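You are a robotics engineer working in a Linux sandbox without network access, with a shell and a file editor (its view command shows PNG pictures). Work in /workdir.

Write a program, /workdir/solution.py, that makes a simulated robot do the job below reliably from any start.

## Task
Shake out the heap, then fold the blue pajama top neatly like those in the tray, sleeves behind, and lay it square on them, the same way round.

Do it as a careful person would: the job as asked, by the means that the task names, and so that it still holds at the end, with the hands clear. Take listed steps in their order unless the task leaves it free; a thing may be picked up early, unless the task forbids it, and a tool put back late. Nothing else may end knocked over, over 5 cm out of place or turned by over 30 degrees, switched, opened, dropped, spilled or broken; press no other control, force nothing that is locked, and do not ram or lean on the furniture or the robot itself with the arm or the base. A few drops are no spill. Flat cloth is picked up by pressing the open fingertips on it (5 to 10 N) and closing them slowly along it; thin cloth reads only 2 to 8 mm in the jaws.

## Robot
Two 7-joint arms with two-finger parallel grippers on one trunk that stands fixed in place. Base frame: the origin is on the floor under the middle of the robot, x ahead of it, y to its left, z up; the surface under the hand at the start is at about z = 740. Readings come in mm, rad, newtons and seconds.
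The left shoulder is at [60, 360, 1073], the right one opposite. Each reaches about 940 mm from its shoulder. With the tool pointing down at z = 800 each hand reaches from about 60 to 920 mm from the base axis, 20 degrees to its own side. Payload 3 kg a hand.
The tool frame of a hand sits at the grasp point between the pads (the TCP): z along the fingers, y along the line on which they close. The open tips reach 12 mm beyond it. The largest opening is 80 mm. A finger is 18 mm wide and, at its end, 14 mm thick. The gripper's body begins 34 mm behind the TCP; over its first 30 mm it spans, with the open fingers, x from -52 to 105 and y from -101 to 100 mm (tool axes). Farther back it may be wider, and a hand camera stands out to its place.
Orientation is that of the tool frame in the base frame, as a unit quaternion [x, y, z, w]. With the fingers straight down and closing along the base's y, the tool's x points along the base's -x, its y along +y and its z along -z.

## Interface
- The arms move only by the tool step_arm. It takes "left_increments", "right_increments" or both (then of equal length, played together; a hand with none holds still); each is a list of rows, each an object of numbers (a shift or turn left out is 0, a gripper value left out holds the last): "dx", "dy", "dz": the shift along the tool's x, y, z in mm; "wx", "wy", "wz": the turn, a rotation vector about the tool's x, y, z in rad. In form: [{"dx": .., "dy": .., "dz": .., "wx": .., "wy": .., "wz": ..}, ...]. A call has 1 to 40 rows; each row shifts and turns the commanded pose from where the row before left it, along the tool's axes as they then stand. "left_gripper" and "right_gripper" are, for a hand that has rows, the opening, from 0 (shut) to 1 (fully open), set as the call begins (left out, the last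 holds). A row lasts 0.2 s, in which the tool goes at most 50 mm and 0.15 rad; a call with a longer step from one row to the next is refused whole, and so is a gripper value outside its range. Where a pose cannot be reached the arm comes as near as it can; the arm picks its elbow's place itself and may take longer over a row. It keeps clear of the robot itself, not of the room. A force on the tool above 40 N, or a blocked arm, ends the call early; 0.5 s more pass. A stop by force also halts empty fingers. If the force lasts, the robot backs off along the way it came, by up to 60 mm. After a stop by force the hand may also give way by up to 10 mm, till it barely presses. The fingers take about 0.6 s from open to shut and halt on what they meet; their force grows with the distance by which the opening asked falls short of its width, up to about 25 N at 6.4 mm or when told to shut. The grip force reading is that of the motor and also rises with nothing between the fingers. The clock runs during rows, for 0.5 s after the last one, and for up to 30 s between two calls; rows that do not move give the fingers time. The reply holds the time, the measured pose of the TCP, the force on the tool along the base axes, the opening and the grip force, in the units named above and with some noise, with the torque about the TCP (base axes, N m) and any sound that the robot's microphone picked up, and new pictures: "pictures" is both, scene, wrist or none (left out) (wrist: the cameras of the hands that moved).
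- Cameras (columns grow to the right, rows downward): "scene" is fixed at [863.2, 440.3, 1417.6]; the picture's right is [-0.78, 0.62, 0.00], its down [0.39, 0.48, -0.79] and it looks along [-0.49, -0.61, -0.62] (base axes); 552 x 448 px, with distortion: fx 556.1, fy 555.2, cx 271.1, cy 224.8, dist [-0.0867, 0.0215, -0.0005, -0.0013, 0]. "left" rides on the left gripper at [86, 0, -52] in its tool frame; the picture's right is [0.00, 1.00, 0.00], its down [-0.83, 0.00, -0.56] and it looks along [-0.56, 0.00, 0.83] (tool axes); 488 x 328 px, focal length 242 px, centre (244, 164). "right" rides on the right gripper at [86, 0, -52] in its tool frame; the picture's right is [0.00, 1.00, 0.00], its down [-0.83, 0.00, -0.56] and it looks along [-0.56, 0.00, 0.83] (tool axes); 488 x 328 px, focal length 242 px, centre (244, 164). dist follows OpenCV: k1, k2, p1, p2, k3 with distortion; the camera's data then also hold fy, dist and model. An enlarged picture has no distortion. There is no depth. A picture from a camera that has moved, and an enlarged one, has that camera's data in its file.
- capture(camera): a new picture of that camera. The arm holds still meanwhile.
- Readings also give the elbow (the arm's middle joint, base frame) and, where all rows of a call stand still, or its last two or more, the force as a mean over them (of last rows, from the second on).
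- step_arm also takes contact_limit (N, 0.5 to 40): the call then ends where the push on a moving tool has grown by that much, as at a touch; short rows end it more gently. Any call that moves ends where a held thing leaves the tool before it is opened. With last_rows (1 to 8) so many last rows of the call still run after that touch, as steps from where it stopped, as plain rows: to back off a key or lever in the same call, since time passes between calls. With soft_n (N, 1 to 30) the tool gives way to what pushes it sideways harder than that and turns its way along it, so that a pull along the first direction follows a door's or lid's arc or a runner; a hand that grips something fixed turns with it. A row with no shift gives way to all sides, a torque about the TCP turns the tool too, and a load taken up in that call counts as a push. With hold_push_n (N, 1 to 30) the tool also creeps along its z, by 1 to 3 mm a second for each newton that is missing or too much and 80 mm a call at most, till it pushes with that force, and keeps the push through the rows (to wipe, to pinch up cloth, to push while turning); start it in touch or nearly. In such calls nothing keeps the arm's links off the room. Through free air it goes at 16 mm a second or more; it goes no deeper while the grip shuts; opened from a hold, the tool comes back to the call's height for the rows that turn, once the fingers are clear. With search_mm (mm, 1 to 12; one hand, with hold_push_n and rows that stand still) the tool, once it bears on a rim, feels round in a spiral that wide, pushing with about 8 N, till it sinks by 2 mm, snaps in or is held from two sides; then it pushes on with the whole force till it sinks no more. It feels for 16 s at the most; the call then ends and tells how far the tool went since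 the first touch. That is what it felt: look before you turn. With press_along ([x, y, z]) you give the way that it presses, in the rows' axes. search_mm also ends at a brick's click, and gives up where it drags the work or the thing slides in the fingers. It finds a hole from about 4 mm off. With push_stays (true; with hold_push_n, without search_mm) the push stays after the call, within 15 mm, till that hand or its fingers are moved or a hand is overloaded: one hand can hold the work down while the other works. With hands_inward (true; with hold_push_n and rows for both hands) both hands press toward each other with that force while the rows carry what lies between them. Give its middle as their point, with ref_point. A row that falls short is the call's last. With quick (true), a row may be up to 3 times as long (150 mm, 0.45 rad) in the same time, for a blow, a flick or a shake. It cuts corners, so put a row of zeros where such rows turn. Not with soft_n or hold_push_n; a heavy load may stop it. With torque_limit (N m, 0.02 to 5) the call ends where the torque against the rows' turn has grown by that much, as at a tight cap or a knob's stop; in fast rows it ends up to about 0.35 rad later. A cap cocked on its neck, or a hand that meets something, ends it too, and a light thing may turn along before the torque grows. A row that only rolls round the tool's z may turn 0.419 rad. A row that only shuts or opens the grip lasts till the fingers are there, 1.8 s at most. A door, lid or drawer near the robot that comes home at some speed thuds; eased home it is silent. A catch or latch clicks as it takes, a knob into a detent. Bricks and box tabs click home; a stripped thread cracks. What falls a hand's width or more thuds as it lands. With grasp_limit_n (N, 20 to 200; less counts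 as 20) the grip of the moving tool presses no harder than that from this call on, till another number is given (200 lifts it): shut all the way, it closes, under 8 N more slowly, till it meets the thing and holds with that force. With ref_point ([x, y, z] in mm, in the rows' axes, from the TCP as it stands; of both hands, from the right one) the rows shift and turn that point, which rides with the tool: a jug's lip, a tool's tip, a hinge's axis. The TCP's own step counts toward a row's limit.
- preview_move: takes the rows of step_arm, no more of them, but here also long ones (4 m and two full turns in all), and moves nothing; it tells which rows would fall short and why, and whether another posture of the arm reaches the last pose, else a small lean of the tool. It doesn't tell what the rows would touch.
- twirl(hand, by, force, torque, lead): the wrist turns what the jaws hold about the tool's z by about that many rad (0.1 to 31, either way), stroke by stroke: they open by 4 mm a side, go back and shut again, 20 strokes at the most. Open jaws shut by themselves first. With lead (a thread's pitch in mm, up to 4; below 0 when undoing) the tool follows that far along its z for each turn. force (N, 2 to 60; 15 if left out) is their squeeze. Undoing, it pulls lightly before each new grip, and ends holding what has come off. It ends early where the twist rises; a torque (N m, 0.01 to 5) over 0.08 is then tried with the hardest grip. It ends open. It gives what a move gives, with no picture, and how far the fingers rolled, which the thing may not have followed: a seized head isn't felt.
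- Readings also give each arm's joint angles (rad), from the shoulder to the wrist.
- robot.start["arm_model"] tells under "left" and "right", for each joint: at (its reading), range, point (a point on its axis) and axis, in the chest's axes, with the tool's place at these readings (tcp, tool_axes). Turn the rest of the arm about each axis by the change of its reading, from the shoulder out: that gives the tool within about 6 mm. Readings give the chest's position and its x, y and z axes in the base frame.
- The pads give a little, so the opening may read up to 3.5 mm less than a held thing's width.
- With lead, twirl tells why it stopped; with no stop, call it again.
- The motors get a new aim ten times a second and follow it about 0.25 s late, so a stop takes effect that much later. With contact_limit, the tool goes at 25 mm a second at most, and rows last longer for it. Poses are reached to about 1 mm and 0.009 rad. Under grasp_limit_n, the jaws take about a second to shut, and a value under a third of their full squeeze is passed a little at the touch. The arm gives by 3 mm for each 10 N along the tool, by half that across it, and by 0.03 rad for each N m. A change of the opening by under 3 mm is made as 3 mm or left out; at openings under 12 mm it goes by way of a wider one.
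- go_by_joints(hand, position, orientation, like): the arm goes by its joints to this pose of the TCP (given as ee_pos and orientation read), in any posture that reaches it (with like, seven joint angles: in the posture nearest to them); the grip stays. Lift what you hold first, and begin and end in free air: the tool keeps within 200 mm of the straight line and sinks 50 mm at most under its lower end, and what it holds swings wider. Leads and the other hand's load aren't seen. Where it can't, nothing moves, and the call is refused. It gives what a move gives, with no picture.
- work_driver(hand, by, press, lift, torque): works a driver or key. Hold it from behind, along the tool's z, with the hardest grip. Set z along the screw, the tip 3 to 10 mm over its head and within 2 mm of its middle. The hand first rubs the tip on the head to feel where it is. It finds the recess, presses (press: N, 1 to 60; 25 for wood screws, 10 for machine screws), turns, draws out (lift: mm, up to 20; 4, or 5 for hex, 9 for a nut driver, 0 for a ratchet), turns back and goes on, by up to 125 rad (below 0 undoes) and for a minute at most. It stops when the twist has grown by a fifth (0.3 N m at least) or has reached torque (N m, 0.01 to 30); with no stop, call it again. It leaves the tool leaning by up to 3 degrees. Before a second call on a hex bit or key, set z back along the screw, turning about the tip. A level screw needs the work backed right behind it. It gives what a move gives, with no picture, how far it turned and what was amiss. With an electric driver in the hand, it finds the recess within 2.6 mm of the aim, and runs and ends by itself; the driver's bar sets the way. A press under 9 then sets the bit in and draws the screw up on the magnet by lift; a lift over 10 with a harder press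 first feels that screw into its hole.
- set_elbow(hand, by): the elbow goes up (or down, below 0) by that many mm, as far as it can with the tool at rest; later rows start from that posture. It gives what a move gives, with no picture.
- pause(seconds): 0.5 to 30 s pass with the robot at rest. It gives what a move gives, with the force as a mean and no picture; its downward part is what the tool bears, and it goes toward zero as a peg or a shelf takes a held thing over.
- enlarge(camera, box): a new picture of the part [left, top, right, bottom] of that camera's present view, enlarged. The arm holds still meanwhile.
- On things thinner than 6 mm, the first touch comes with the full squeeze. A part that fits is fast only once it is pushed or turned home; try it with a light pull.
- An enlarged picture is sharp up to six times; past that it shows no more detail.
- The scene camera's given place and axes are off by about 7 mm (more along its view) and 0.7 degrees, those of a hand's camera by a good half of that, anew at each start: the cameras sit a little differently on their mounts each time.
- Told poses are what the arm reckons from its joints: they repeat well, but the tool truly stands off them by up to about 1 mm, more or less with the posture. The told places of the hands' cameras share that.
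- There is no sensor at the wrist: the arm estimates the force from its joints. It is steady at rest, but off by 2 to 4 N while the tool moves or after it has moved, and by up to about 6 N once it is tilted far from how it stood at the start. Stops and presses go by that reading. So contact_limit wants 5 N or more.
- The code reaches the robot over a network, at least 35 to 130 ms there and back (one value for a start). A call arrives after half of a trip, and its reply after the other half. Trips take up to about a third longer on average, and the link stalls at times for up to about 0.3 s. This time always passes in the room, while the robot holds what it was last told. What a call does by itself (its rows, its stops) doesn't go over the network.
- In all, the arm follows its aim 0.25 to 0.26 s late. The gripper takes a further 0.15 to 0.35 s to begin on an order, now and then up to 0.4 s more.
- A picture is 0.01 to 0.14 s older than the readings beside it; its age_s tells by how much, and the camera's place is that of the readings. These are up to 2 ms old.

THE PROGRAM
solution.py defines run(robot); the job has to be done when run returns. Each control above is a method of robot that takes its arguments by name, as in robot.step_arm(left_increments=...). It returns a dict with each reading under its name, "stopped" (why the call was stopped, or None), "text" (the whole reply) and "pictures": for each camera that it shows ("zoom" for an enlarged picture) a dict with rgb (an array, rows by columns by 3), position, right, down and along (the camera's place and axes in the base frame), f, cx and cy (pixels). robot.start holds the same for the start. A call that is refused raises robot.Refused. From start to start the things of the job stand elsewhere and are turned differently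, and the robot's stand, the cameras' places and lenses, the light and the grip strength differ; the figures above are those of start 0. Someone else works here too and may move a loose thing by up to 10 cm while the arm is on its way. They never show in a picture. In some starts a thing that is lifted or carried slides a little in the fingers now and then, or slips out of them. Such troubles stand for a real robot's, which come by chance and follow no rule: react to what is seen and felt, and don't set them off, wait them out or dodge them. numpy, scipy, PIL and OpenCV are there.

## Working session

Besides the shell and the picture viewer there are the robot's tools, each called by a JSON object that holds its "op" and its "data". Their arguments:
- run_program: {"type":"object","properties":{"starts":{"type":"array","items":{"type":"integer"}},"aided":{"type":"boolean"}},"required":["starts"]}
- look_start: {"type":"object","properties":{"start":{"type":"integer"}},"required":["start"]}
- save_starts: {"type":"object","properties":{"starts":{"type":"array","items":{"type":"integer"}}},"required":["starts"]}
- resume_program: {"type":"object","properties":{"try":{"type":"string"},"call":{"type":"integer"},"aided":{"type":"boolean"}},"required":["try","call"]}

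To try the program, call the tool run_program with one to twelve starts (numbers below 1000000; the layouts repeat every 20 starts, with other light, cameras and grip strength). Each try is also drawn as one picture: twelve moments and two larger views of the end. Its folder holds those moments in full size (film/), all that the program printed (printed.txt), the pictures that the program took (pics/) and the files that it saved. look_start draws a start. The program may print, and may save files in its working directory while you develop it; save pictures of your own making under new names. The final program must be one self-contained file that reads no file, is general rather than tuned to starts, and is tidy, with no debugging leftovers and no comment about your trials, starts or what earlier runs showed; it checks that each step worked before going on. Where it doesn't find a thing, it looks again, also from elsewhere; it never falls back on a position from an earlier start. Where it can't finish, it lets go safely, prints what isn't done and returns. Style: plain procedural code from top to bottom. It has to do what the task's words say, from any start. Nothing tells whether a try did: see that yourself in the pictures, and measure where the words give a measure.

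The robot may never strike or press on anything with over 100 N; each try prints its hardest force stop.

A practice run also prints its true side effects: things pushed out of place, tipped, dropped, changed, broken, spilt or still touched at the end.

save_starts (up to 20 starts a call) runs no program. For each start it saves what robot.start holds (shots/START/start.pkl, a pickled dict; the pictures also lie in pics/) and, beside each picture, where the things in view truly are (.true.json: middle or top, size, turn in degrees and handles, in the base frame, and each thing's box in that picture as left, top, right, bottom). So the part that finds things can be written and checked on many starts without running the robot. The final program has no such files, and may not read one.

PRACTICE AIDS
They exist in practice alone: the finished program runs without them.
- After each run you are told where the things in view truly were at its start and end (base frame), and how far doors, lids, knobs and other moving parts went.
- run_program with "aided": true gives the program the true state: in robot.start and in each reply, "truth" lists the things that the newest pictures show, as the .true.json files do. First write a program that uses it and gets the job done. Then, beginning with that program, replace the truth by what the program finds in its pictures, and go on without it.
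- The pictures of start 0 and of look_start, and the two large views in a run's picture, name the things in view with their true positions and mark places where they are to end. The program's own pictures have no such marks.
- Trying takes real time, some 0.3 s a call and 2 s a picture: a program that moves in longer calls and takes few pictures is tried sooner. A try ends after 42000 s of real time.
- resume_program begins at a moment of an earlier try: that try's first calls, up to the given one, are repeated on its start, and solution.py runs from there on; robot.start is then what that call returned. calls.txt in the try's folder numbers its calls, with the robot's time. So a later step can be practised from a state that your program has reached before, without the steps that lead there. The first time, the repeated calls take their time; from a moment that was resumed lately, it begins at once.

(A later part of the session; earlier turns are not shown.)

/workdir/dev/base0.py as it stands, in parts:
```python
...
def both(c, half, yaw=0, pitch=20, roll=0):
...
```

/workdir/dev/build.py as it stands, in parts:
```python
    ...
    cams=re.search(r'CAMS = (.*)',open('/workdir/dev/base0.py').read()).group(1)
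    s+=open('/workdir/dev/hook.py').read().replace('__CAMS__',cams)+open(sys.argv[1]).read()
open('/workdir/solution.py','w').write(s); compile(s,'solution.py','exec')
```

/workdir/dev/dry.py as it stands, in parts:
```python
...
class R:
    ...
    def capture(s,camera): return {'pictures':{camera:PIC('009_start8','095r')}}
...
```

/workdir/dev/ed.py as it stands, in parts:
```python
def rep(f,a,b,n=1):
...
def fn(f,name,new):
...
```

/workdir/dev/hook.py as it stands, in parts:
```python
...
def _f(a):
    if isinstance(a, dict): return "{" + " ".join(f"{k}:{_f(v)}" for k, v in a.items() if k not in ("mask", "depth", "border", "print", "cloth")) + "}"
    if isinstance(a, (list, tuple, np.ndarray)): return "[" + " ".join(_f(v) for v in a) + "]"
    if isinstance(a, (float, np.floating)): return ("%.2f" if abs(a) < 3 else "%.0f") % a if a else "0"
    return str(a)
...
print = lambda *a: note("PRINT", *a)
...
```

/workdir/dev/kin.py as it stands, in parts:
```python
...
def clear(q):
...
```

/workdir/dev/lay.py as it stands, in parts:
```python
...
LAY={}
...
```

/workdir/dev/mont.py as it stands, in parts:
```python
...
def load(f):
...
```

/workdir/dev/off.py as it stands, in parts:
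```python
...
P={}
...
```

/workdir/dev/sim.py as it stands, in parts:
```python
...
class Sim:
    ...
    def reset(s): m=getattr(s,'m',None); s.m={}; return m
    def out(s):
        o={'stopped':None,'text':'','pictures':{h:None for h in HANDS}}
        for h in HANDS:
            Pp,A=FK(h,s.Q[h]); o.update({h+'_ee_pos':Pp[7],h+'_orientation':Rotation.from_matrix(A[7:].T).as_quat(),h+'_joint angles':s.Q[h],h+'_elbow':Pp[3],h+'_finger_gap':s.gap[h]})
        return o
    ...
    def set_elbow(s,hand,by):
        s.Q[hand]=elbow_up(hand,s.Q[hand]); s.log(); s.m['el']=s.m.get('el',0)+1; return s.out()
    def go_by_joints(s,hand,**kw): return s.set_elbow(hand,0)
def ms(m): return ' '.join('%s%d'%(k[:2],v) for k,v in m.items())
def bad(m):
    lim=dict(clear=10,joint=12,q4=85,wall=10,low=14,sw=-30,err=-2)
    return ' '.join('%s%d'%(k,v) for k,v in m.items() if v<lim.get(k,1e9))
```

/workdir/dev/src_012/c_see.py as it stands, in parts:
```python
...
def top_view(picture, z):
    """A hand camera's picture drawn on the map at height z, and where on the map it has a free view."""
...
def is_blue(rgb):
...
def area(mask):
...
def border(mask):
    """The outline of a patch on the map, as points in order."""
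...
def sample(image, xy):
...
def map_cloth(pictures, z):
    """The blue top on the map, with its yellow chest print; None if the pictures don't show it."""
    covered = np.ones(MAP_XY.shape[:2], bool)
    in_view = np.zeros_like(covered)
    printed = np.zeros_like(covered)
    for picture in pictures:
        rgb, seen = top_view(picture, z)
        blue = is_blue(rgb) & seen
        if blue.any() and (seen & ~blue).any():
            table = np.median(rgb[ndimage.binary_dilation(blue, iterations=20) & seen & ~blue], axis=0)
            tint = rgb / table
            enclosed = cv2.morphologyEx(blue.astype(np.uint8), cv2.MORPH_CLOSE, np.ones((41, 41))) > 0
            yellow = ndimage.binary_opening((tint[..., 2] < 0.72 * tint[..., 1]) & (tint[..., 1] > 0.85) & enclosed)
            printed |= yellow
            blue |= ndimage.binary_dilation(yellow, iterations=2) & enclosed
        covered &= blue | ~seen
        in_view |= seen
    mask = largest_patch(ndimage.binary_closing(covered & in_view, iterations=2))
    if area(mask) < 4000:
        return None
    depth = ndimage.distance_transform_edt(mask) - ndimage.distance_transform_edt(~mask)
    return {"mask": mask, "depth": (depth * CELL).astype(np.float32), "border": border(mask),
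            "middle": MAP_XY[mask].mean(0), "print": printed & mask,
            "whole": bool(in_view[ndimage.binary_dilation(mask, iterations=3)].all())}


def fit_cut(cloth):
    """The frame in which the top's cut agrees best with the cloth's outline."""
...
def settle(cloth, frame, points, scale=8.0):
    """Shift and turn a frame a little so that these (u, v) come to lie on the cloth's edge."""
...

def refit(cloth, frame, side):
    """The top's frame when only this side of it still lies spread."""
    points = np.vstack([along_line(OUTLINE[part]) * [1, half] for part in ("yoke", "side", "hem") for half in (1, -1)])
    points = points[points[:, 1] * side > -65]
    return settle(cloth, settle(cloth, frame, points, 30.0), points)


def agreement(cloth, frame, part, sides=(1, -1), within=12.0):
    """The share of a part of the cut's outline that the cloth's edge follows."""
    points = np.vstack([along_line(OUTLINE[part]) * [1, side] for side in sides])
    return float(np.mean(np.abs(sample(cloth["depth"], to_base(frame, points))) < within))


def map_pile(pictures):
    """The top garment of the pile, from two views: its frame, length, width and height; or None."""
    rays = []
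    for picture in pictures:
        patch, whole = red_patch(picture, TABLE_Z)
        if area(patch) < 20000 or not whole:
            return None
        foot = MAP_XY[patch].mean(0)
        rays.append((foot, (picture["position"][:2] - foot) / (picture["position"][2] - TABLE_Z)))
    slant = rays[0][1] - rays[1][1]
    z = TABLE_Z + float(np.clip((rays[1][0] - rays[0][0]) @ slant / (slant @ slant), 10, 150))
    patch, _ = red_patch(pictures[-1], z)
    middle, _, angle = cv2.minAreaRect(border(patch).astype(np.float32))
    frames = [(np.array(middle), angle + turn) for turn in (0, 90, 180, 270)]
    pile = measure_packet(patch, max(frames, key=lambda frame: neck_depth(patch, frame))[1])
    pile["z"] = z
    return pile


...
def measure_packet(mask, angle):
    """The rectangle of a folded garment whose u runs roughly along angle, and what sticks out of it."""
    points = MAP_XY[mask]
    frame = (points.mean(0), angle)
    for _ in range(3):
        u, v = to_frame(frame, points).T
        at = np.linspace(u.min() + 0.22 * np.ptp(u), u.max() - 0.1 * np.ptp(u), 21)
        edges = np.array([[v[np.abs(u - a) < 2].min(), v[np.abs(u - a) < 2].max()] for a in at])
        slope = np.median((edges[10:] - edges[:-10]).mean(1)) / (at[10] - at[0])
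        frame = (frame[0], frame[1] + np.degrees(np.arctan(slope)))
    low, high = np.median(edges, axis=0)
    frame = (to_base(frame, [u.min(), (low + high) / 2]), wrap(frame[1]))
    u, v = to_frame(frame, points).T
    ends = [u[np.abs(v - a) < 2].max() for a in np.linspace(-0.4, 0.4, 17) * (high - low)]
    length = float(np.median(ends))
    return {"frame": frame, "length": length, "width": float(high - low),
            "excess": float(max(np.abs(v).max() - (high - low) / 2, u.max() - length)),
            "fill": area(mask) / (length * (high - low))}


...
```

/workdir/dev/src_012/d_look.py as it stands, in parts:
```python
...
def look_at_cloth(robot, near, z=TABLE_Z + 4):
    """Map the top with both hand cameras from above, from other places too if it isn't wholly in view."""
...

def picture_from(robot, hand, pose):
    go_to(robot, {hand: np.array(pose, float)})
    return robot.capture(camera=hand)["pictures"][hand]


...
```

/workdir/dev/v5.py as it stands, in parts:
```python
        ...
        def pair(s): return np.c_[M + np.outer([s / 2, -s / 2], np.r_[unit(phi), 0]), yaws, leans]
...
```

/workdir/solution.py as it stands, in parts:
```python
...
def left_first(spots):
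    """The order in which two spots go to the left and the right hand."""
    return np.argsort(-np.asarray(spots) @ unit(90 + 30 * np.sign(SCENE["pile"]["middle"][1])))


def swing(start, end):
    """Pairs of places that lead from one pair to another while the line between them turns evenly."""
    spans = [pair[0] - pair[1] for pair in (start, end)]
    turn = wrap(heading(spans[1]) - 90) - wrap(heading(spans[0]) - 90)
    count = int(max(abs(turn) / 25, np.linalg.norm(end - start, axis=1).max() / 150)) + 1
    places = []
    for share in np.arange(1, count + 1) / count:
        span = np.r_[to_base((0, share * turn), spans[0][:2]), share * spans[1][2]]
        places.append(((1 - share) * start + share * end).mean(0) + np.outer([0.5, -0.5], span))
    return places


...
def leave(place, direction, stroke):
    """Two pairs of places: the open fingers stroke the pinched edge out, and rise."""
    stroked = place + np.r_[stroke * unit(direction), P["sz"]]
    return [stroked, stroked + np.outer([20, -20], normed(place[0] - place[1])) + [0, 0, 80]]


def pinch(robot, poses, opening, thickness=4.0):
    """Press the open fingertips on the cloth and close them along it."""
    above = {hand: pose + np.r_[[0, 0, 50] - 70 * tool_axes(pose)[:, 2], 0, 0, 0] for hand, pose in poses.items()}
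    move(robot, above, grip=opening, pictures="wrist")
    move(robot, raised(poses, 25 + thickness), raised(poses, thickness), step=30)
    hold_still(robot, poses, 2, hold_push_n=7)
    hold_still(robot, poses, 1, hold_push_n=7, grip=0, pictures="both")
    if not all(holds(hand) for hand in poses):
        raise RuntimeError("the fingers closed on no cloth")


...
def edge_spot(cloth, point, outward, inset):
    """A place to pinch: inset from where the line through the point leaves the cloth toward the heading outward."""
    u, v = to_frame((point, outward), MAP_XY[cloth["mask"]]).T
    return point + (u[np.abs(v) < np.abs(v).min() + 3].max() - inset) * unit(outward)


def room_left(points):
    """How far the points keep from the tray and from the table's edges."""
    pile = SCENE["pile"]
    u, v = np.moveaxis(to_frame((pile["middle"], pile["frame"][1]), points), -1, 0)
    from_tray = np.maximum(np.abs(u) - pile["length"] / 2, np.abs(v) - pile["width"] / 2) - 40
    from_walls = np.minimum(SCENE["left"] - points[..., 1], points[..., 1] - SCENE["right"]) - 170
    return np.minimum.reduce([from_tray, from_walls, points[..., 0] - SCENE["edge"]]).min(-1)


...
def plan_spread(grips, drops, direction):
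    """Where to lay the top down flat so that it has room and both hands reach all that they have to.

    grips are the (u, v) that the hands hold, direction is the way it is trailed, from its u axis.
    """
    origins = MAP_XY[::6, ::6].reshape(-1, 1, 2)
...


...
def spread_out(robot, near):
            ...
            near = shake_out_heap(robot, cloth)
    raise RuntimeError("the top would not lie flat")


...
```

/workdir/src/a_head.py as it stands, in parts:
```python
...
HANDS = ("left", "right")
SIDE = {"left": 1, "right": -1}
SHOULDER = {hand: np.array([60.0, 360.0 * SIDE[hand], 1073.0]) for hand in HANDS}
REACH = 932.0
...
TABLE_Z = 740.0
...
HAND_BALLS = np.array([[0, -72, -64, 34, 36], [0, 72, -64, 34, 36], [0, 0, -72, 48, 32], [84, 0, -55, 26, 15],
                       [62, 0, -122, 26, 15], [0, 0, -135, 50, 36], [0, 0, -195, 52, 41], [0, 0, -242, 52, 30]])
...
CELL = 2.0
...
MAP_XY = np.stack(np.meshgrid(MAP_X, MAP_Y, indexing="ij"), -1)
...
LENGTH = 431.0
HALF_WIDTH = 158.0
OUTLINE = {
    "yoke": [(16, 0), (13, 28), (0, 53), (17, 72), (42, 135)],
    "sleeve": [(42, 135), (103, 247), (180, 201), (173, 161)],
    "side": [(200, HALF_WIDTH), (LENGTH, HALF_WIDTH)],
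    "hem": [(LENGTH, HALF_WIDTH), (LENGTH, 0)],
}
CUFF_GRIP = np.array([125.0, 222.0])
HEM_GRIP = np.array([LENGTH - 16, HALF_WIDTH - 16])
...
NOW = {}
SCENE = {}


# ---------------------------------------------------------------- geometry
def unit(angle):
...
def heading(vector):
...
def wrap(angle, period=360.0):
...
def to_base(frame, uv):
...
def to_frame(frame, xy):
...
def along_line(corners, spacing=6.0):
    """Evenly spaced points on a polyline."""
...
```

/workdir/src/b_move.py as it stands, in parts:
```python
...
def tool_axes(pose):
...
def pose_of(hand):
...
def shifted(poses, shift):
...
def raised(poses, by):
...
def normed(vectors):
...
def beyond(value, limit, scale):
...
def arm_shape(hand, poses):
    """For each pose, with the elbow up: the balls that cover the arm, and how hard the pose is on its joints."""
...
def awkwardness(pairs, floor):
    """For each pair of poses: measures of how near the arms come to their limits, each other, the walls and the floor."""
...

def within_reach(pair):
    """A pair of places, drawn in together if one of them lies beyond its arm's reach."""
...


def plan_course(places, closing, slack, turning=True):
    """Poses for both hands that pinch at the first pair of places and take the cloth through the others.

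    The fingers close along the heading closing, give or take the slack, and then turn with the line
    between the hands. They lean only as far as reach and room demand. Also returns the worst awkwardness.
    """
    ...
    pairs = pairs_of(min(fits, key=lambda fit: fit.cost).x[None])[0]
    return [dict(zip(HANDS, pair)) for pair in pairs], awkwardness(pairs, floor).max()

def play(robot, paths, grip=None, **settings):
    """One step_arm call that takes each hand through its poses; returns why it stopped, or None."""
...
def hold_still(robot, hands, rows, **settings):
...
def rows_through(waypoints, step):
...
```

```bash
cd /workdir && cat > src/e_work.py <<'E'


# ---------------------------------------------------------------- handling cloth

def holds(hand):
    return 0.5 < NOW[hand + "_finger_gap"] < 22


def at_height(spots, z):
    return np.c_[spots, np.broadcast_to(z, len(spots))]


def left_first(spots):
    """The order in which two spots go to the left and the right hand."""
    return np.argsort(-np.asarray(spots) @ unit(90 + 30 * np.sign(SCENE["pile"]["middle"][1])))


def ground(spots):
    """The height of what the cloth lies on at these spots: the pile or the table."""
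    return np.where(outside(SCENE["pile"], spots) < 35, SCENE["pile"]["top"], TABLE_Z)


def swing(start, end):
    """Pairs of places that lead from one pair to another while the line between them turns evenly."""
    spans = [pair[0] - pair[1] for pair in (start, end)]
    turn = wrap(heading(spans[1]) - 90) - wrap(heading(spans[0]) - 90)
    count = int(max(abs(turn) / 25, np.linalg.norm(end - start, axis=1).max() / 150)) + 1
    places = []
    for share in np.arange(1, count + 1) / count:
        span = np.r_[to_base((0, share * turn), spans[0][:2]), share * spans[1][2]]
        places.append(((1 - share) * start + share * end).mean(0) + np.outer([0.5, -0.5], span))
    return places


def trail(ends, drops, direction, surface, drag):
    """Five pairs of places that trail hanging cloth down onto a surface, in a direction, till the hands are at their ends.

    drops tells how far the cloth hangs down below each hand; drag is how far it slides on the surface.
    """
    least = min(drops)
    more = np.asarray(drops) - least
    places = []
    for to_go, to_drag, slope in ((1, 1, 90), (0.85, 0.5, 85), (0.5, 0.25, 70), (0.25, 0.25, 45), (0, 0, 0)):
        back = least * to_go + min(drag * to_drag, drag * to_go) + more * (1 - unit(slope)[0])
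        places.append(at_height(ends - np.outer(back, unit(direction)), surface + 25 + (least - 20) * to_go + more * unit(slope)[1]))
    return places


def leave(place, direction, stroke, sink=0):
    """Two pairs of places: the open fingers stroke the pinched edge out, and rise."""
    stroked = place + np.r_[stroke * unit(direction), -sink]
    return [stroked, stroked + np.outer([20, -20], normed(place[0] - place[1])) + [0, 0, 80]]


def pinch(robot, cloth, poses, opening, thickness=4.0):
    """Check from close by that the cloth is still there, press the open fingertips on it and close them along it."""
    above = {hand: pose + np.r_[[0, 0, 50] - 70 * tool_axes(pose)[:, 2], 0, 0, 0] for hand, pose in poses.items()}
    go_to(robot, above, opening)
    for hand, pose in poses.items():
        if mismatch(cloth, robot.capture(camera=hand)["pictures"][hand], pose[:2]) > 0.42:
            raise RuntimeError("the top no longer lies where it was seen")
    move(robot, raised(poses, 25 + thickness), raised(poses, thickness), step=30)
    for push in (7, 10):
        hold_still(robot, poses, 2, hold_push_n=push, grip=opening)
        hold_still(robot, poses, 1, hold_push_n=push, grip=0, pictures=PICS)
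        poses = {hand: pose for hand, pose in poses.items() if not holds(hand)}
        if not poses:
            return
        opening += 18
        move(robot, raised(poses, 25), step=30, grip=12)
        hold_still(robot, poses, 1, grip=opening)
    raise RuntimeError("the fingers closed on no cloth")


def carry(robot, waypoints, step):
    move(robot, *waypoints, step=step, grip=0, pictures=PICS)
    if not all(holds(hand) for hand in waypoints[0]):
        raise RuntimeError("the cloth slipped out of the fingers")


def let_go(robot, waypoints, opening=40):
    hold_still(robot, waypoints[0], 1, grip=opening, pictures=PICS)
    move(robot, *waypoints, step=25)


def shake(robot):
    poses = {hand: pose_of(hand) for hand in HANDS}
    across = 25 * unit(heading(poses["left"] - poses["right"]) + 90)
    beats = [[*across, 70], [0, 0, -15]] * 3 + [[0, 0, 0]]
    stopped = play(robot, {hand: [shifted(poses, beat)[hand] for beat in beats] for hand in HANDS}, quick=True)
    if stopped:
        raise RuntimeError(stopped)


def inside_tip(cloth, tip, inset):
    points = MAP_XY[cloth["mask"]]
    return tip + inset * unit(heading(points[np.linalg.norm(points - tip, axis=1) < 45].mean(0) - tip))


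def corner_near(cloth, point, outward, inset):
    """A place to pinch: inset from the cloth's tip that points toward the heading outward near the given point."""
    edge = cloth["border"]
    distance = np.linalg.norm(edge - point, axis=1)
    edge = edge[distance < distance.min() + 45]
    return inside_tip(cloth, edge[np.argmax(edge @ unit(outward))], inset)


def edge_spot(cloth, point, outward, inset):
    """A place to pinch: inset from where the line through the point leaves the cloth toward the heading outward."""
    u, v = to_frame((point, outward), MAP_XY[cloth["mask"]]).T
    return point + (u[np.abs(v) < np.abs(v).min() + 3].max() - inset) * unit(outward)


def hem_corner(cloth, frame, side):
    return corner_near(cloth, to_base(frame, [LENGTH, side * HALF_WIDTH]), frame[1] + 45 * side, 23)


# ---------------------------------------------------------------- shaking out

def room_left(points):
    """How far the points keep from the tray and from the table's edges."""
    from_walls = np.minimum(SCENE["left"] - points[..., 1], points[..., 1] - SCENE["right"]) - 170
    return np.minimum.reduce([outside(SCENE["pile"], points) - 40, from_walls, points[..., 0] - SCENE["edge"]]).min(-1)


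def free_lane():
    """The y nearest to the robot's middle at which the top has room to lie spread."""
    return min(range(-300, 301, 10), key=lambda y: abs(y) - 10 * min(0, room_left(
        np.array([[x, y + dy] for x in (420, 520, 620) for dy in (-230, 0, 230)]))))


def far_or_near(hand, places):
    distance = np.linalg.norm(places[..., :2] - SHOULDER[hand][:2], axis=-1)
    return np.sum((np.maximum(distance - 680, 0) / 60) ** 3 + (np.maximum(380 - distance, 0) / 50) ** 3, -1)


def plan_spread(grips, drops, direction):
    """Where to lay the top down flat so that it has room and both hands reach all that they have to.

    grips are the (u, v) that the hands hold, direction is the way it is trailed, from its u axis.
    """
    origins = MAP_XY[::6, ::6].reshape(-1, 1, 2)
    outline = np.vstack([np.array(part) * [1, side] for part in OUTLINE.values() for side in (1, -1)])
    best = (np.inf, None)
    for angle in np.sign(SCENE["pile"]["middle"][1]) * np.arange(54, 80, 6):
        places = trail(to_base((0, angle), grips), drops, angle + direction, TABLE_Z, 50)
        cost = (np.maximum(10 - room_left(origins + to_base((0, angle), outline)), 0) / 10) ** 3
        cost += beyond(abs(angle), 54, 10) + beyond(np.abs(origins[:, 0, 1]), 200, 100)
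        for i, hand in enumerate(HANDS):
            fold_grip = CUFF_GRIP if SIDE[hand] * angle < 0 else HEM_GRIP
            cost += far_or_near(hand, origins + to_base((0, angle), fold_grip * [[1, 1], [1, -1]]))
            cost += 0.4 * far_or_near(hand, origins + np.array([places[0][i, :2], places[-1][i, :2]]))
        if cost.min() < best[0]:
            best = (cost.min(), (origins[cost.argmin(), 0], angle))
    return best[1]


def spread_by(robot, cloth, frame, spots, drops, direction):
    """Pick the top up at two spots, shake it and trail it down flat; returns where, or None if out of reach."""
    order = left_first(spots)
    spots, drops = np.array(spots)[order], np.array(drops)[order]
    grips = to_frame(frame, spots)
    mirror = np.sign(grips[0, 1] - grips[1, 1]) if direction == 0 else -1 if face_up(cloth) else 1
    goal = plan_spread(grips * [1, mirror], drops, direction * mirror)
    way = goal[1] + direction * mirror
    laying = trail(to_base(goal, grips * [1, mirror]), drops, way, TABLE_Z, 50)
    lifting = [at_height(spots, ground(spots) + 14), at_height(spots, ground(spots) + 60)]
    lifting += swing(lifting[-1] + [0, 0, 150], at_height(laying[2][:, :2], laying[0][:, 2] + 20))
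    course = plan_course(lifting + laying + leave(laying[-1], way, 30), frame[1] + 90, 25)
    note("spread", goal, grips)
    if course is None:
        return None
    pinch(robot, cloth, course[0], 32)
    carry(robot, course[1:-7], 42)
    shake(robot)
    carry(robot, course[-7:-6], 42)
    carry(robot, course[-6:-2], 40)
    let_go(robot, course[-2:])
    return to_base(goal, [LENGTH / 2, 0])


def outer_tips(cloth, turn):
    """Two tips of crumpled cloth: those farthest apart or, on every other turn, one of them and the tip farthest aside."""
    edge = cloth["border"]
    apart = spatial.distance.cdist(edge, edge)
    tips = edge[list(np.unravel_index(apart.argmax(), apart.shape))]
    aside = edge[np.argmax(np.abs(to_frame((tips[0], heading(tips[1] - tips[0])), edge)[:, 1]))]
    if turn % 2:
        tips[np.argmin(np.linalg.norm(tips - aside, axis=1))] = aside
    return tips[np.argsort(-tips[:, 1])]


def shake_out_heap(robot, cloth, tips):
    """Take crumpled cloth by two tips, pull it taut in the air, shake it and trail it down; returns where, or None."""
    spots = np.array([inside_tip(cloth, tip, 24) for tip in tips])
    half = max(np.linalg.norm(tips[0] - tips[1]) / 2 - 30, 95)
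    y = free_lane()

    def abreast(x, z):
        return np.array([[x, y + half, z], [x, y - half, z]])

    def held_at(x, z):
        return {hand: easy_pose(hand, place, yaws[hand]) for hand, place in zip(HANDS, abreast(x, z))}

    lifting = [at_height(spots, ground(spots) + 14), at_height(spots, ground(spots) + 94), abreast(560, 1120)]
    course = plan_course(lifting, heading(tips[0] - tips[1]) - 90, 30)
    if course is None:
        return None
    yaws = {hand: course[-1][hand][3] - wrap(course[-1][hand][3] - 90, 180) for hand in HANDS}
    pinch(robot, cloth, course[0], 50)
    carry(robot, course[1:], 42)
    for _ in range(3):
        before, half = half, 280
        play(robot, rows_through([held_at(560, 1120)], 10), contact_limit=5)
        half = (pose_of("left")[1] - pose_of("right")[1]) / 2 - 5
        carry(robot, [held_at(560, 1120)], 42)
        if half > 190 or half < before + 6:
            break
    shake(robot)
    x = max(SCENE["edge"] + 50, 340)
    laying = [held_at(x + 350, 1090), held_at(x + 300, 1020), held_at(x + 20, TABLE_Z + 40)]
    half -= 10
    carry(robot, laying + [held_at(x, TABLE_Z + 30)], 42)
    let_go(robot, [held_at(x, TABLE_Z + 125)])
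    return np.array([x + 140, y])


def fetch(robot, cloth):
    """Drag cloth that lies out of the way to the middle of the table with one hand; returns where."""
    hand = "left" if cloth["middle"][1] > 0 else "right"
    edge = cloth["border"]
    spot = inside_tip(cloth, edge[np.argmin(far_or_near(hand, edge[:, None]) - SIDE[hand] * edge[:, 1] / 100)], 24)
    pose = easy_pose(hand, np.r_[spot, ground(spot) + 14], heading(spot - SHOULDER[hand][:2]))
    go_to(robot, parked())
    pinch(robot, cloth, {hand: pose}, 50)
    return trail_with_one_hand(robot, hand)


def trail_with_one_hand(robot, hand):
    """Lay the cloth that hangs from one hand across the middle of the table; returns where."""
    y, start = free_lane(), pose_of(hand)
    places = [np.r_[start[:2], max(start[2], 1000)], [520, y, 1150], [520, y + 200 * SIDE[hand], TABLE_Z + 40],
              [520, y + 200 * SIDE[hand], TABLE_Z + 160]]
    yaws = [start[3]] + [-45 * SIDE[hand]] * 3
    course = [{hand: easy_pose(hand, place, yaw)} for place, yaw in zip(places, yaws)]
    move(robot, *course[:-1], grip=0)
    let_go(robot, course[-1:])
    return np.array([520, y])


def spread_out(robot, near):
    """Shake the top out till it lies flat and face down; returns its map and frame."""
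    shakes, placed = 0, False
    for _ in range(9):
        cloth = look_at_cloth(robot, near)
        frame = fit_cut(cloth)
        hem, body, yoke = (agreement(cloth, frame, part, within) for part, within in (("hem", 18), ("side", 12), ("yoke", 14)))
        sleeves = {side: sleeve_share(cloth, frame, side) for side in (1, -1)}
        note("state", frame, area(cloth["mask"]), area(cloth["print"]), hem, body, yoke, sleeves)
        if min(hem, body, yoke) > 0.65 and not face_up(cloth) and 45 < np.sign(SCENE["pile"]["middle"][1]) * frame[1] < 90:
            return cloth, frame
        if face_up(cloth) and hem + body > 1.0 and abs(frame[1]) < 100:
            side = max(sleeves, key=lambda side: sleeves[side] + 0.3 * side * unit(frame[1] + 90)[0])
            spots = [corner_near(cloth, to_base(frame, CUFF_GRIP * [0.7, side]), frame[1] + 125 * side, 20), hem_corner(cloth, frame, side)]
            near = spread_by(robot, cloth, frame, spots, np.abs(to_frame(frame, spots)[:, 1]) + 235, 90 * side)
        elif hem + body > 1.3:
            near = spread_by(robot, cloth, frame, [hem_corner(cloth, frame, side) for side in (1, -1)], [LENGTH - 15] * 2, 0)
        else:
            near = shake_out_heap(robot, cloth, outer_tips(cloth, shakes))
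            shakes += near is not None
        if near is None:
            near = fetch(robot, cloth)
    raise RuntimeError("the top would not lie flat")


# ---------------------------------------------------------------- folding

def side_spots(cloth, frame, side):
    """Where to pinch one side of the spread top: at the cuff and at the hem."""
    outward = frame[1] + 90 * side
    cuff = corner_near(cloth, to_base(frame, CUFF_GRIP * [0.8, side]), outward + P["cdir"] * side, 20)
    spots = np.array([edge_spot(cloth, spot, outward, P["sin"]) for spot in (cuff, hem_corner(cloth, frame, side))])
    return spots[left_first(spots)]


def turn_over(robot, cloth, spots, radii, inward, draw=0.0, thickness=4.0):
    """Pinch an edge at two spots, draw the whole top outward, then turn the edge over a crease that lies radii inward.

    Without radii, the edge is just laid down again.
    """
    drawn = spots - draw * unit(inward)
    places = [at_height(spots, TABLE_Z + 14)]
    if draw:
        places += [at_height(spots - 15 * unit(inward), TABLE_Z + 45), at_height(drawn + 8 * unit(inward), TABLE_Z + 45)]
    if radii is None:
        places += [at_height(drawn, TABLE_Z + 24)]
    else:
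        radii = radii - P["op"] / 2
        places += [at_height(drawn + np.outer(radii * (1 - unit(angle)[0]), unit(inward)),
                             TABLE_Z + 14 + 0.75 * radii * unit(angle)[1] + (8 + 2 * thickness) * angle / 180)
                   for angle in (35, 70, 110, 145, 180)]
    course = plan_course(places + leave(places[-1], inward + 180 * (radii is None), 30 if radii is None else 45, thickness - 2), inward, 8, turning=False)
    if course is None:
        raise RuntimeError("the edge to be folded is out of reach")
    pinch(robot, cloth, course[0], P["op"], thickness)
    carry(robot, course[1:-2], 20)
    let_go(robot, course[-2:])
    return look_at_cloth(robot, cloth["middle"] - draw * unit(inward), TABLE_Z + thickness)


def fold_sides(robot, cloth, frame):
    """Fold both sides with their sleeves onto the back; returns the map and the measures of the strip.

    A sleeve that lies tucked under comes out when the top is drawn away from it.
    """
    half = SCENE["pile"]["width"] / 2 + 3
    near = 1 if frame[1] > 0 else -1
    if sleeve_share(cloth, frame, near) < P["tuck"]:
        cloth = turn_over(robot, cloth, side_spots(cloth, frame, -near), None, frame[1] + 90 * near, P["out"])
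        frame = refit(cloth, (to_base(frame, [0, -near * (P["out"] + 14)]), frame[1]), 0)
        note("drawn", frame, [sleeve_share(cloth, frame, side) for side in (near, -near)])
    for side in (near, -near):
        spots = side_spots(cloth, frame, side)
        u, v = to_frame(frame, spots).T
        draw = room_to_draw(frame, spots, side) if side == near else 0
        cloth = turn_over(robot, cloth, spots, side * v - half - 4 + P["taper"] * (u - 100) / 315, frame[1] - 90 * side, draw)
        frame = (to_base(frame, [0, side * (draw + 14)]), frame[1])
        if side == near:
            frame = refit(cloth, frame, -side)
            note("half", draw, frame, sleeve_share(cloth, frame, -near), (side * to_frame(frame, cloth["border"])[:, 1]).max())
            if (side * to_frame(frame, cloth["border"])[:, 1]).max() > half + 30 or agreement(cloth, frame, "side", 12, [-side]) < 0.5:
                raise RuntimeError("the first side did not fold in")
    strip = measure_packet(cloth["mask"], frame[1])
    note("strip", strip)
    if abs(strip["width"] - 2 * half) > 22 or strip["excess"] > 25 or strip["length"] < LENGTH - 30:
        raise RuntimeError("the sides did not fold in neatly")
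    return cloth, strip


def room_to_draw(frame, spots, side):
    """How far the top can be drawn toward the robot by this side, so that the later folds are in easy reach."""
    draws = np.arange(0, 220, 10)
    shifts = np.outer(draws, unit(frame[1] + 90 * side))[:, None]
    cost = (np.maximum(30 - room_left(shifts + to_base(frame, [[u, side * 110] for u in np.linspace(0, LENGTH, 9)])), 0) / 10) ** 3
    for hand, spot in zip(HANDS, spots):
        cost += far_or_near(hand, shifts + spot) + beyond((shifts + spot)[:, 0, 0], 290, -20)
        cost += far_or_near(hand, shifts + to_base(frame, [LENGTH, 70 * SIDE[hand]]))
    return draws[np.argmin(cost + ((draws - 130) / 30) ** 2)]


def fold_hem(robot, cloth, strip):
    """Fold the lower half up onto the back; returns the map and the measures of the packet."""
    frame, length = strip["frame"], SCENE["pile"]["length"] + 6
    spots = np.array([edge_spot(cloth, to_base(frame, [0, side * (strip["width"] / 2 - 23)]), frame[1], 14) for side in (1, -1)])
    cloth = turn_over(robot, cloth, spots, to_frame(frame, spots)[:, 0] - length - 5, frame[1] + 180, thickness=8)
    packet = measure_packet(cloth["mask"], frame[1])
    note("packet", packet)
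    if abs(packet["length"] - length) > 22 or abs(packet["width"] - strip["width"]) > 20 or packet["excess"] > 25:
        raise RuntimeError("the lower half did not fold up neatly")
    return cloth, packet


# ---------------------------------------------------------------- stacking

def lay_on_pile(robot, cloth, packet):
    """Lift the packet by the corners of its fold, let it hang and trail it onto the pile, collar first and face up."""
    pile = SCENE["pile"]
    half, drop = packet["width"] / 2 - P["tv"], packet["length"] + 17
    spots = np.array([edge_spot(cloth, to_base(packet["frame"], [0, v]), packet["frame"][1], P["tin"]) for v in (half, -half)])
    spots = spots[left_first(spots)]
    way = pile["frame"][1]
    ends = to_base((pile["middle"], way), [[packet["length"] / 2 - P["end"], v] for v in (-half, half)])
    for drag in (-5, -15, -25):
        laying = trail(ends, [drop] * 2, way, pile["top"] + 8, drag)
        if max(np.linalg.norm(place - SHOULDER[hand]) for hand, place in zip(HANDS, laying[0])) < REACH - 40:
            break
    peel, floor, top = -drop * unit(packet["frame"][1]), ground(spots), pile["top"] + drop + 45
    lifting = [at_height(spots, floor + 14), at_height(spots + 0.2 * peel, floor + 0.55 * drop), at_height(spots + 0.6 * peel, top)]
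    lifting += swing(lifting[-1], at_height(laying[0][:, :2], top))
    course = plan_course(lifting + laying + leave(laying[-1], way, P["stroke"], -3), packet["frame"][1], 8)
    if course is None:
        raise RuntimeError("the pile is out of reach")
    note("carry", drag, course[0], course[-7], course[-3])
    pinch(robot, cloth, course[0], P["top"], 10)
    carry(robot, course[1:-7], 25)
    hold_still(robot, HANDS, 2, pictures="wrist")
    if any(pile_strays(picture) for picture in NOW["pictures"].values()):
        carry(robot, course[-9:0:-1] + [raised(course[0], 16)], 25)
        let_go(robot, [raised(course[0], 100)], 50)
        return False
    carry(robot, course[-7:-2], 20)
    let_go(robot, course[-2:], 50)
    return True


def stack(robot, cloth, packet):
    """Lay the packet on the pile, and again where it doesn't lie square; returns by how much its edges are off."""
    off = None
    for _ in range(3):
        if off is None:
            SCENE["pile"] = look_at_pile(robot, SCENE["pile"]["middle"])
            cloth = look_at_cloth(robot, cloth["middle"], TABLE_Z + 8)
            packet = measure_packet(cloth["mask"], packet["frame"][1])
        if lay_on_pile(robot, cloth, packet):
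            cloth, packet, off = look_at_stack(robot)
            if off < P["redo"]:
                break
    return off


def let_go_safely(robot):
    """After a mishap: lay down what a hand still holds, and lift both hands clear; returns where to look next."""
    near = np.array([560, 0])
    try:
        keeper = next((hand for hand in HANDS if holds(hand) and pose_of(hand)[2] > TABLE_Z + 130), None)
        free = [hand for hand in HANDS if hand != keeper]
        hold_still(robot, free, 1, grip=50)
        move(robot, {hand: pose_of(hand) + [0, 40 * SIDE[hand], max(950 - pose_of(hand)[2], 0), 0, 0, 0] for hand in free})
        go_to(robot, {hand: parked()[hand] for hand in free})
        if keeper:
            near = trail_with_one_hand(robot, keeper)
    except (RuntimeError, robot.Refused):
        hold_still(robot, HANDS, 1, grip=50)
        play(robot, rows_through([raised({hand: pose_of(hand) for hand in HANDS}, 80)], 30))
    return near


def run(robot):
    NOW.update(robot.start)
    SCENE.clear()
    near, lacking = np.array([560, 0]), None
    for _ in range(P["tries"]):
        try:
            survey(robot)
            cloth, frame = spread_out(robot, near)
            cloth, strip = fold_sides(robot, cloth, frame)
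            cloth, packet = fold_hem(robot, cloth, strip)
            off = stack(robot, cloth, packet)
            lacking = None if off is not None and off < 25 else "the top does not lie square on the pile"
            break
        except (RuntimeError, robot.Refused) as mishap:
            lacking = str(mishap)
            note("MISHAP", lacking[:200])
            near = let_go_safely(robot)
    let_go_safely(robot)
    print(f"Not done: {lacking}." if lacking else "The top is folded and lies on the pile.")
E
cat > /tmp/e.py <<'E'
exec(open('/workdir/dev/ed.py').read())
rep('a_head.py','SCENE = {}\n','SCENE = {}\nPICS = "none"  # DEV\n')
rep('b_move.py','''They lean only as far as reach and room demand. Also returns the worst awkwardness.''','''They lean only as far as reach and room demand. None if that can't be done.''')
rep('b_move.py','''    return [dict(zip(HANDS, pair)) for pair in pairs], awkwardness(pairs, floor).max()''',
'''    note("plan", awkwardness(pairs, floor).max(), np.unravel_index(awkwardness(pairs, floor).argmax(), awkwardness(pairs, floor).shape), pairs[0])
    return [dict(zip(HANDS, pair)) for pair in pairs] if awkwardness(pairs, floor).max() < 6 else None''')
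rep('b_move.py','''def within_reach(''','''def easy_pose(hand, place, yaw):
    """A pose for one hand by itself: upright, but leaning a little where it is near its shoulder or far from it."""
    arm = np.asarray(place[:2]) - SHOULDER[hand][:2]
    return np.r_[place, yaw, np.interp(np.linalg.norm(arm), [250, 360, 730, 860], [-26, 0, 0, 30]) * normed(arm)]


def parked():
    return {hand: easy_pose(hand, [480, 300 * SIDE[hand], 1170], -90 * SIDE[hand]) for hand in HANDS}


def within_reach(''')
fn('b_move.py','move','''
def move(robot, *waypoints, step=42.0, **settings):
    """Take the hands through the waypoints; raises RuntimeError if they don't get there."""
    paths = rows_through(waypoints, step)
    while any(paths.values()):
        part = {hand: path[:40] for hand, path in paths.items()}
        stopped = play(robot, part, **settings)
        if stopped:
            raise RuntimeError(stopped)
        for hand, path in part.items():
            if np.linalg.norm(pose_of(hand)[:3] - path[-1][:3]) > 20:
                raise RuntimeError(f"the {hand} hand fell short of its goal")
        paths = {hand: path[40:] for hand, path in paths.items()}
''')
fn('b_move.py','go_to','''
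def go_to(robot, poses, opening=80):
    """Take empty hands to poses in free air, and leave their elbows up."""
    move(robot, poses, grip=opening)
    for hand, pose in poses.items():
        wrist = arm_shape(hand, pose[None])[0][0, len(HAND_BALLS)] - SHOULDER[hand]
        if abs((NOW[hand + "_elbow"] - SHOULDER[hand])[:2] @ unit(heading(wrist) + 90)) > 50:
            NOW.update(robot.set_elbow(hand=hand, by=200))
''')
fn('c_see.py','refit','''
def refit(cloth, frame, side):
    """The top's frame when only this side of it still lies spread; side 0 stands for both."""
    points = np.vstack([along_line(OUTLINE[part]) * [1, half] for part in ("yoke", "side", "hem") for half in (1, -1)])
    points = points[points[:, 1] * side > -65]
    return settle(cloth, settle(cloth, frame, points, 30.0), points)
''')
fn('c_see.py','agreement','''
def agreement(cloth, frame, part, within, sides=(1, -1)):
    """The share of a part of the cut's outline that the cloth's edge follows."""
    points = np.vstack([along_line(OUTLINE[part]) * [1, side] for side in sides])
    return float(np.mean(np.abs(sample(cloth["depth"], to_base(frame, points))) < within))


def sleeve_share(cloth, frame, side):
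    """How much of a spread sleeve's area lies outside the body on this side."""
    u, v = to_frame(frame, MAP_XY[cloth["mask"]]).T
    return area((side * v > HALF_WIDTH + 8) & (u < 230)) / 6000


def face_up(cloth):
    return area(cloth["print"]) > 1200


def mismatch(cloth, picture, spot):
    """The share of the cloth around a spot on which a new picture and the map disagree."""
    rgb, seen = top_view(picture, cloth["z"])
    seen &= np.linalg.norm(MAP_XY - spot, axis=-1) < 60
    blue = is_blue(rgb) | cloth["print"]
    return area((blue ^ cloth["mask"]) & seen) / max(area((blue | cloth["mask"]) & seen), 1)


def outside(packet, points):
    """How far the points lie outside a folded garment's rectangle."""
    uv = to_frame((packet["middle"], packet["frame"][1]), points)
    return (np.abs(uv) - [packet["length"] / 2, packet["width"] / 2]).max(-1)


def pile_strays(picture):
    """Whether a picture shows part of the pile away from where it was measured."""
    patch, _ = red_patch(picture, SCENE["pile"]["top"] - 10)
    note("stray", area(patch), area(patch & (outside(SCENE["pile"], MAP_XY) > 15)))
    return area(patch & (np.abs(outside(SCENE["pile"], MAP_XY) - 80) < 65)) > 1200
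''')
rep('c_see.py','''"middle": MAP_XY[mask].mean(0), "print"''','''"middle": MAP_XY[mask].mean(0), "z": z, "print"''')
rep('c_see.py','''    pile["z"] = z
''','''    pile["top"] = z + 10  # the red patch includes the garment's flanks
''')
rep('c_see.py','''    return {"frame": frame, "length": length,''','''    return {"frame": frame, "middle": to_base(frame, [length / 2, 0]), "length": length,''')
s=open('/workdir/src/d_look.py').read()
s=s[:s.index('def picture_from')]+'''def picture_over(robot, point, z):
    """A hand camera's picture from above a point, with the other hand out of the way."""
    hand = "left" if point[1] > 0 else "right"
    x = np.clip(point[0] + 60, 400, 620)
    go_to(robot, {**parked(), hand: np.array([x, point[1], z, 0, (point[0] + 60 - x) / 7 - 26, 0])})
    return robot.capture(camera=hand)["pictures"][hand]


def look_at_pile(robot, near=None):
    """Find the pile and measure it from two places."""
    searches = [(440, -360), (640, -360), (440, 300), (640, 300)]
    while True:
        if near is not None:
            pictures = [picture_over(robot, near + [0, np.sign(near[1]) * dy], 1050) for dy in (-140, 20)]
            pile = map_pile(pictures)
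            if pile and pile["fill"] > 0.85:
                return {**pile, "picture": pictures[-1]}
        if not searches:
            raise RuntimeError("the pile in the tray is nowhere to be seen")
        patch, _ = red_patch(picture_over(robot, searches.pop(0), 1170), TABLE_Z + 40)
        near = MAP_XY[patch].mean(0) if area(patch) > 8000 else None


def look_at_stack(robot):
    """The top on the pile, seen from over two corners: its map, its measures and how far its edges are off the pile's."""
    pile = SCENE["pile"]
    frame, size = (pile["middle"], pile["frame"][1]), np.array([pile["length"], pile["width"]])
    pictures = [picture_over(robot, to_base(frame, 0.4 * size * sign), 1080) for sign in (1, -1)]
    cloth = map_cloth(pictures, pile["top"] + 5)
    if cloth is None:
        raise RuntimeError("the top is not on the pile")
    close_up(robot, "right", pictures[-1], at_height(to_base(frame, [[u, v] for u in (-140, 140) for v in (-120, 120)]), 790))  # DEV
    packet = measure_packet(cloth["mask"], frame[1])
    uv = to_frame(frame, cloth["border"])
    note("final", packet, area(cloth["print"]), "off", np.r_[-uv.min(0), uv.max(0)] - np.r_[size, size] / 2 - 6)
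    return cloth, packet, float(np.abs(np.r_[-uv.min(0), uv.max(0)] - np.r_[size, size] / 2 - 6).max())


def survey(robot):
    """Find the pile, the table's near edge and how far to each side the arms have room."""
    pile = SCENE["pile"] = look_at_pile(robot)
    tray_side, free_side = HANDS if pile["middle"][1] > 0 else HANDS[::-1]
    start = pile["middle"] + [0, 190 * SIDE[tray_side]]
    SCENE[tray_side] = np.clip(table_edge(pile["picture"], start, 90 * SIDE[tray_side])[1], start[1] - 90, start[1] + 90)
    start = np.array([500.0, 250 * SIDE[free_side]])
    picture = picture_over(robot, [440, 280 * SIDE[free_side]], 1170)
    SCENE["edge"] = table_edge(picture, start, 180)[0]
    SCENE[free_side] = table_edge(picture, start, 90 * SIDE[free_side])[1]
    note("scene", SCENE)
'''
open('/workdir/src/d_look.py','w').write(s)
s=open('/workdir/dev/hook.py').read().replace('"print", "cloth")','"print", "cloth", "picture")')
open('/workdir/dev/hook.py','w').write(s)
E
python3 /tmp/e.py
cat > dev/world.py <<'E'
# synthetic cloth states for rehearsing the arm motions (offline or in the air)
W = {}
def _cloth(poly):
    m = cv2.fillPoly(np.zeros(MAP_XY.shape[:2], np.uint8), [np.round((np.asarray(poly) - MAP_XY[0, 0]) / CELL)[:, ::-1].astype(np.int32)], 1) > 0
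    d = ndimage.distance_transform_edt(m) - ndimage.distance_transform_edt(~m)
    return dict(mask=m, depth=(d * CELL).astype(np.float32), border=border(m), middle=MAP_XY[m].mean(0), print=m & False, whole=True, z=744)
def _shape(frame, lo=-999, hi=999, u0=0, u1=999):
    h = np.array([p for part in OUTLINE.values() for p in part], float); p = along_line(np.vstack([h, h[::-1] * [1, -1]]), 3)
    return _cloth(to_base(frame, np.clip(p, [u0, lo], [u1, hi])))
_ps, _to, _rd = plan_spread, turn_over, room_to_draw
def plan_spread(*a):
    g = _ps(*a); W.update(frame=g, lo=-200, hi=210); W["c"] = _shape(g, -200, 210); return g
def turn_over(robot, cloth, spots, radii, inward, draw=0.0, thickness=4.0):
    f = W["frame"]; W["frame"] = f = (f[0] - (draw + 14) * unit(inward), f[1]); d = round(wrap(inward - f[1]) / 90)
    if radii is None: W["lo"] = -999
    elif d == 1: W.update(lo=-91, hi=999)
    elif d == -1: W["hi"] = 91
    W["c"] = _shape(f, W["lo"], W["hi"], 0, 224 if abs(d) == 2 else 999); TAG("draw" if radii is None else "f%d/%d" % (d, draw))
    return _to(robot, cloth, spots, radii, inward, draw, thickness)
def map_cloth(p, z): return W["c"]
def close_up(*a): return None
def mismatch(*a): return 0
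def pile_strays(p): return False
def map_pile(p): return dict(W["pile"])
def red_patch(p, z): return outside(W["pile"], MAP_XY) < 0, True
def table_edge(p, s, d): return {180: [W["edge"], 0], 90: [0, W["left"]], -90: [0, W["pile"]["middle"][1] - 300]}[d]
EDGE = {0:180,1:236,10:274,12:176,14:178,16:328,19:276,2:276,3:228,4:326,7:182,8:270}
LEFT = {0:638,1:686,10:686,12:658,14:644,16:644,19:686,2:686,3:596,4:640,7:594,8:500}
def rehearse(robot, k, m, h, heap, ang):
    m = np.array(m); W.update(pile=dict(frame=(m + 108 * unit(h), h + 181), length=216, width=174, top=787, middle=m, fill=.95), edge=EDGE.get(k, 50 * round((m[0] - 235) / 50) + 28), left=LEFT.get(k, 620))
    TAG("survey"); survey(robot)
    W["c"] = _cloth(to_base((np.array(heap), ang), [[122, 0], [60, 65], [-60, 65], [-122, 0], [-60, -65], [60, -65]]))
    cloth = look_at_cloth(robot, np.array([560, 0])); TAG("heap")
    near = shake_out_heap(robot, cloth, outer_tips(cloth, 0))
    frame = (near - [318, 0], 0.0); W["c"] = _shape(frame, -200, 200, 140); cloth = look_at_cloth(robot, near); TAG("spread")
    near = spread_by(robot, cloth, frame, [hem_corner(cloth, frame, side) for side in (1, -1)], [LENGTH - 15] * 2, 0)
    cloth = look_at_cloth(robot, near); W["laid"] = W["frame"]
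    cloth, strip = fold_sides(robot, cloth, W["frame"]); cloth, packet = fold_hem(robot, cloth, strip); TAG("stack")
    SCENE["pile"] = look_at_pile(robot, m); look_at_cloth(robot, cloth["middle"]); lay_on_pile(robot, cloth, packet); TAG("end")
    W["c"] = _shape(SCENE["pile"]["frame"], -91, 91, 0, 224); look_at_stack(robot); let_go_safely(robot); TAG("")
E
cat > dev/reh.py <<'E'
import sys,json
exec(open('/workdir/dev/off.py').read()); exec(open('/workdir/dev/sim.py').read()); exec(open('/workdir/dev/world.py').read())
P.update(cdir=5,sin=12,op=28,tuck=.8,out=90,taper=8,tv=20,tin=12,top=36,end=13,stroke=10,redo=99,tries=1)
def heap_of(k):
    for f in glob.glob(f'/workdir/shots/{k}/pics/*.true.json'):
        for b in json.load(open(f))['things']:
            if b['name'].startswith('blue'): c=np.array(b['own_corners'])[2:,:2]; return c.mean(0),heading(c[0]-c[1])
S={}
def note(*a):
    if a[0]=='plan': S['w']=' %.1f@%d,%d'%(a[1],*a[2]) if a[1]>1.5 else ''
    if len(sys.argv)>2: print(*[np.round(x,1).tolist() if isinstance(x,np.ndarray) else x for x in a][:4] if a[0]=='plan' else '',end='\n' if a[0]=='plan' else '')
def TAG(t):
    m=r.reset()
    if S.get('t') and (bad(m) or S.get('w') or '/' in S['t'] and S['t'][-2:]!='/0'): S['o']+=' |%s%s %s'%(S['t'],S.get('w',''),bad(m))
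    S.update(t=t,w='')
for k in map(int,sys.argv[1].split(',')):
    r=Sim(k); S.update(o='',t='')
    try: rehearse(r,k,*LAY[k]['pile'],*heap_of(k))
    except (RuntimeError,TypeError) as e: TAG(''); S['o']+=' FAIL '+str(e)
    print(k,W.get('laid',[0,0])[0],W.get('laid',[0,0])[1],S['o'],flush=True)
E
python3 - <<'E'
s=open('/workdir/dev/sim.py').read()
s=s.replace("    def go_by_joints","    def capture(s,camera): return s.out()\n    def go_by_joints").replace("lim.get(k,1e9)","lim.get(k,-1e9)")
open('/workdir/dev/sim.py','w').write(s)
E
cat > dev/reh.sh <<'E'
export OMP_NUM_THREADS=1 OPENBLAS_NUM_THREADS=1
python3 /workdir/dev/reh.py ${1:-0,1,2,3,4,5,6,7,8,9} > /tmp/o1 2>&1 & python3 /workdir/dev/reh.py ${2:-10,11,12,13,14,15,16,17,18,19} > /tmp/o2 2>&1; wait; cat /tmp/o1 /tmp/o2
E
time bash dev/reh.sh
```

```text
0 [324. 256.] -54.0  |spread clear0 |draw 1.9@4,4  |f1/50  |stack clear4 wall-61 sw-37 |end wall-8
1 [420. 376.] -66.0  |survey wall-2 |draw 6.1@4,4  FAIL the edge to be folded is out of reach
2 [480. 280.] -72.0  |draw 4.4@4,4 q465 |f1/120  |f2/0 2.1@0,0  |stack 1.6@12,24 
3 [372. 220.] -54.0  |draw 3.2@4,4 q477 |f1/90  |stack clear7
4 [552. 292.] -78.0  |draw 6.0@4,4 q450 sw-30 err-4 |f1/150  |f2/0 3.7@0,0 q472 |stack 2.1@0,24 clear0
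5 [480. 280.] -72.0  |draw 4.4@4,4 q465 |f1/120  |f2/0 2.1@0,0  |stack 1.6@11,28 
6 [480. 280.] -72.0  |draw 4.4@4,4 q465 |f1/120  |f2/0 2.1@0,0  |stack 1.7@0,7 
7 [336. 220.] -54.0  |f1/60  |stack 4.7@13,28 joint5 wall-14 |end wall-2
8 [456. 268.] -66.0  |draw 6.3@4,4  FAIL the edge to be folded is out of reach
9 [372. 220.] -54.0  |survey wall7 |draw 3.2@4,4 q477 |f1/90  |stack 1.5@12,24 joint10
10 [480. 280.] -72.0  |draw 4.4@4,4 q465 |f1/120  |f2/0 2.1@0,0  |stack 1.7@0,7 clear9
11 [396. 280.] -60.0  |spread clear9 |draw 3.9@4,4 q469 |f1/90  |f-2/0 1.6@6,24  |stack 1.7@11,24 joint11
12 [324. 220.] -54.0  |spread clear8 |f1/50  |stack 2.6@12,23 sw-37 |end joint-24 wall-62 sw-55
13 [372. 220.] -54.0  |spread clear0 |draw 3.2@4,4 q477 |f1/90 
14 [324. 220.] -54.0  |spread clear5 |f1/50  |stack 1.8@12,28 wall-16 sw-44 |end sw-41
15 [552. 316.] -78.0  |spread 2.1@11,0  |draw 6.0@4,4  FAIL the edge to be folded is out of reach
16 [552. 292.] -78.0  |survey wall5 |draw 6.0@4,4 q450 sw-33 err-4 |f1/150  |f2/0 3.7@0,0 q472 |stack 2.1@0,24 
17 [480. 340.] -72.0  |draw 6.2@4,4  FAIL the edge to be folded is out of reach
18 [396. 280.] -60.0  |spread clear5 |draw 3.9@4,4 q469 |f1/90  |f-2/0 1.6@6,24  |stack joint11
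19 [480. 400.] -72.0  |survey wall-15 |draw 5.7@4,4 joint-90 q4-79 sw-177 err-3 |f1/70 joint-133 q4-123 low9 sw-179 |f-1/0 3.1@0,4 joint-103 q4-92 sw-178 |f-2/0 2.2@6,24 joint-141 q4-131 low3 sw-179 |stack 2.3@0,28 joint-208 q4-197 wall-22 sw-179 |end joint-200 q4-189 wall-17
real	0m36.328s
user	1m9.937s
sys	0m1.984s
```

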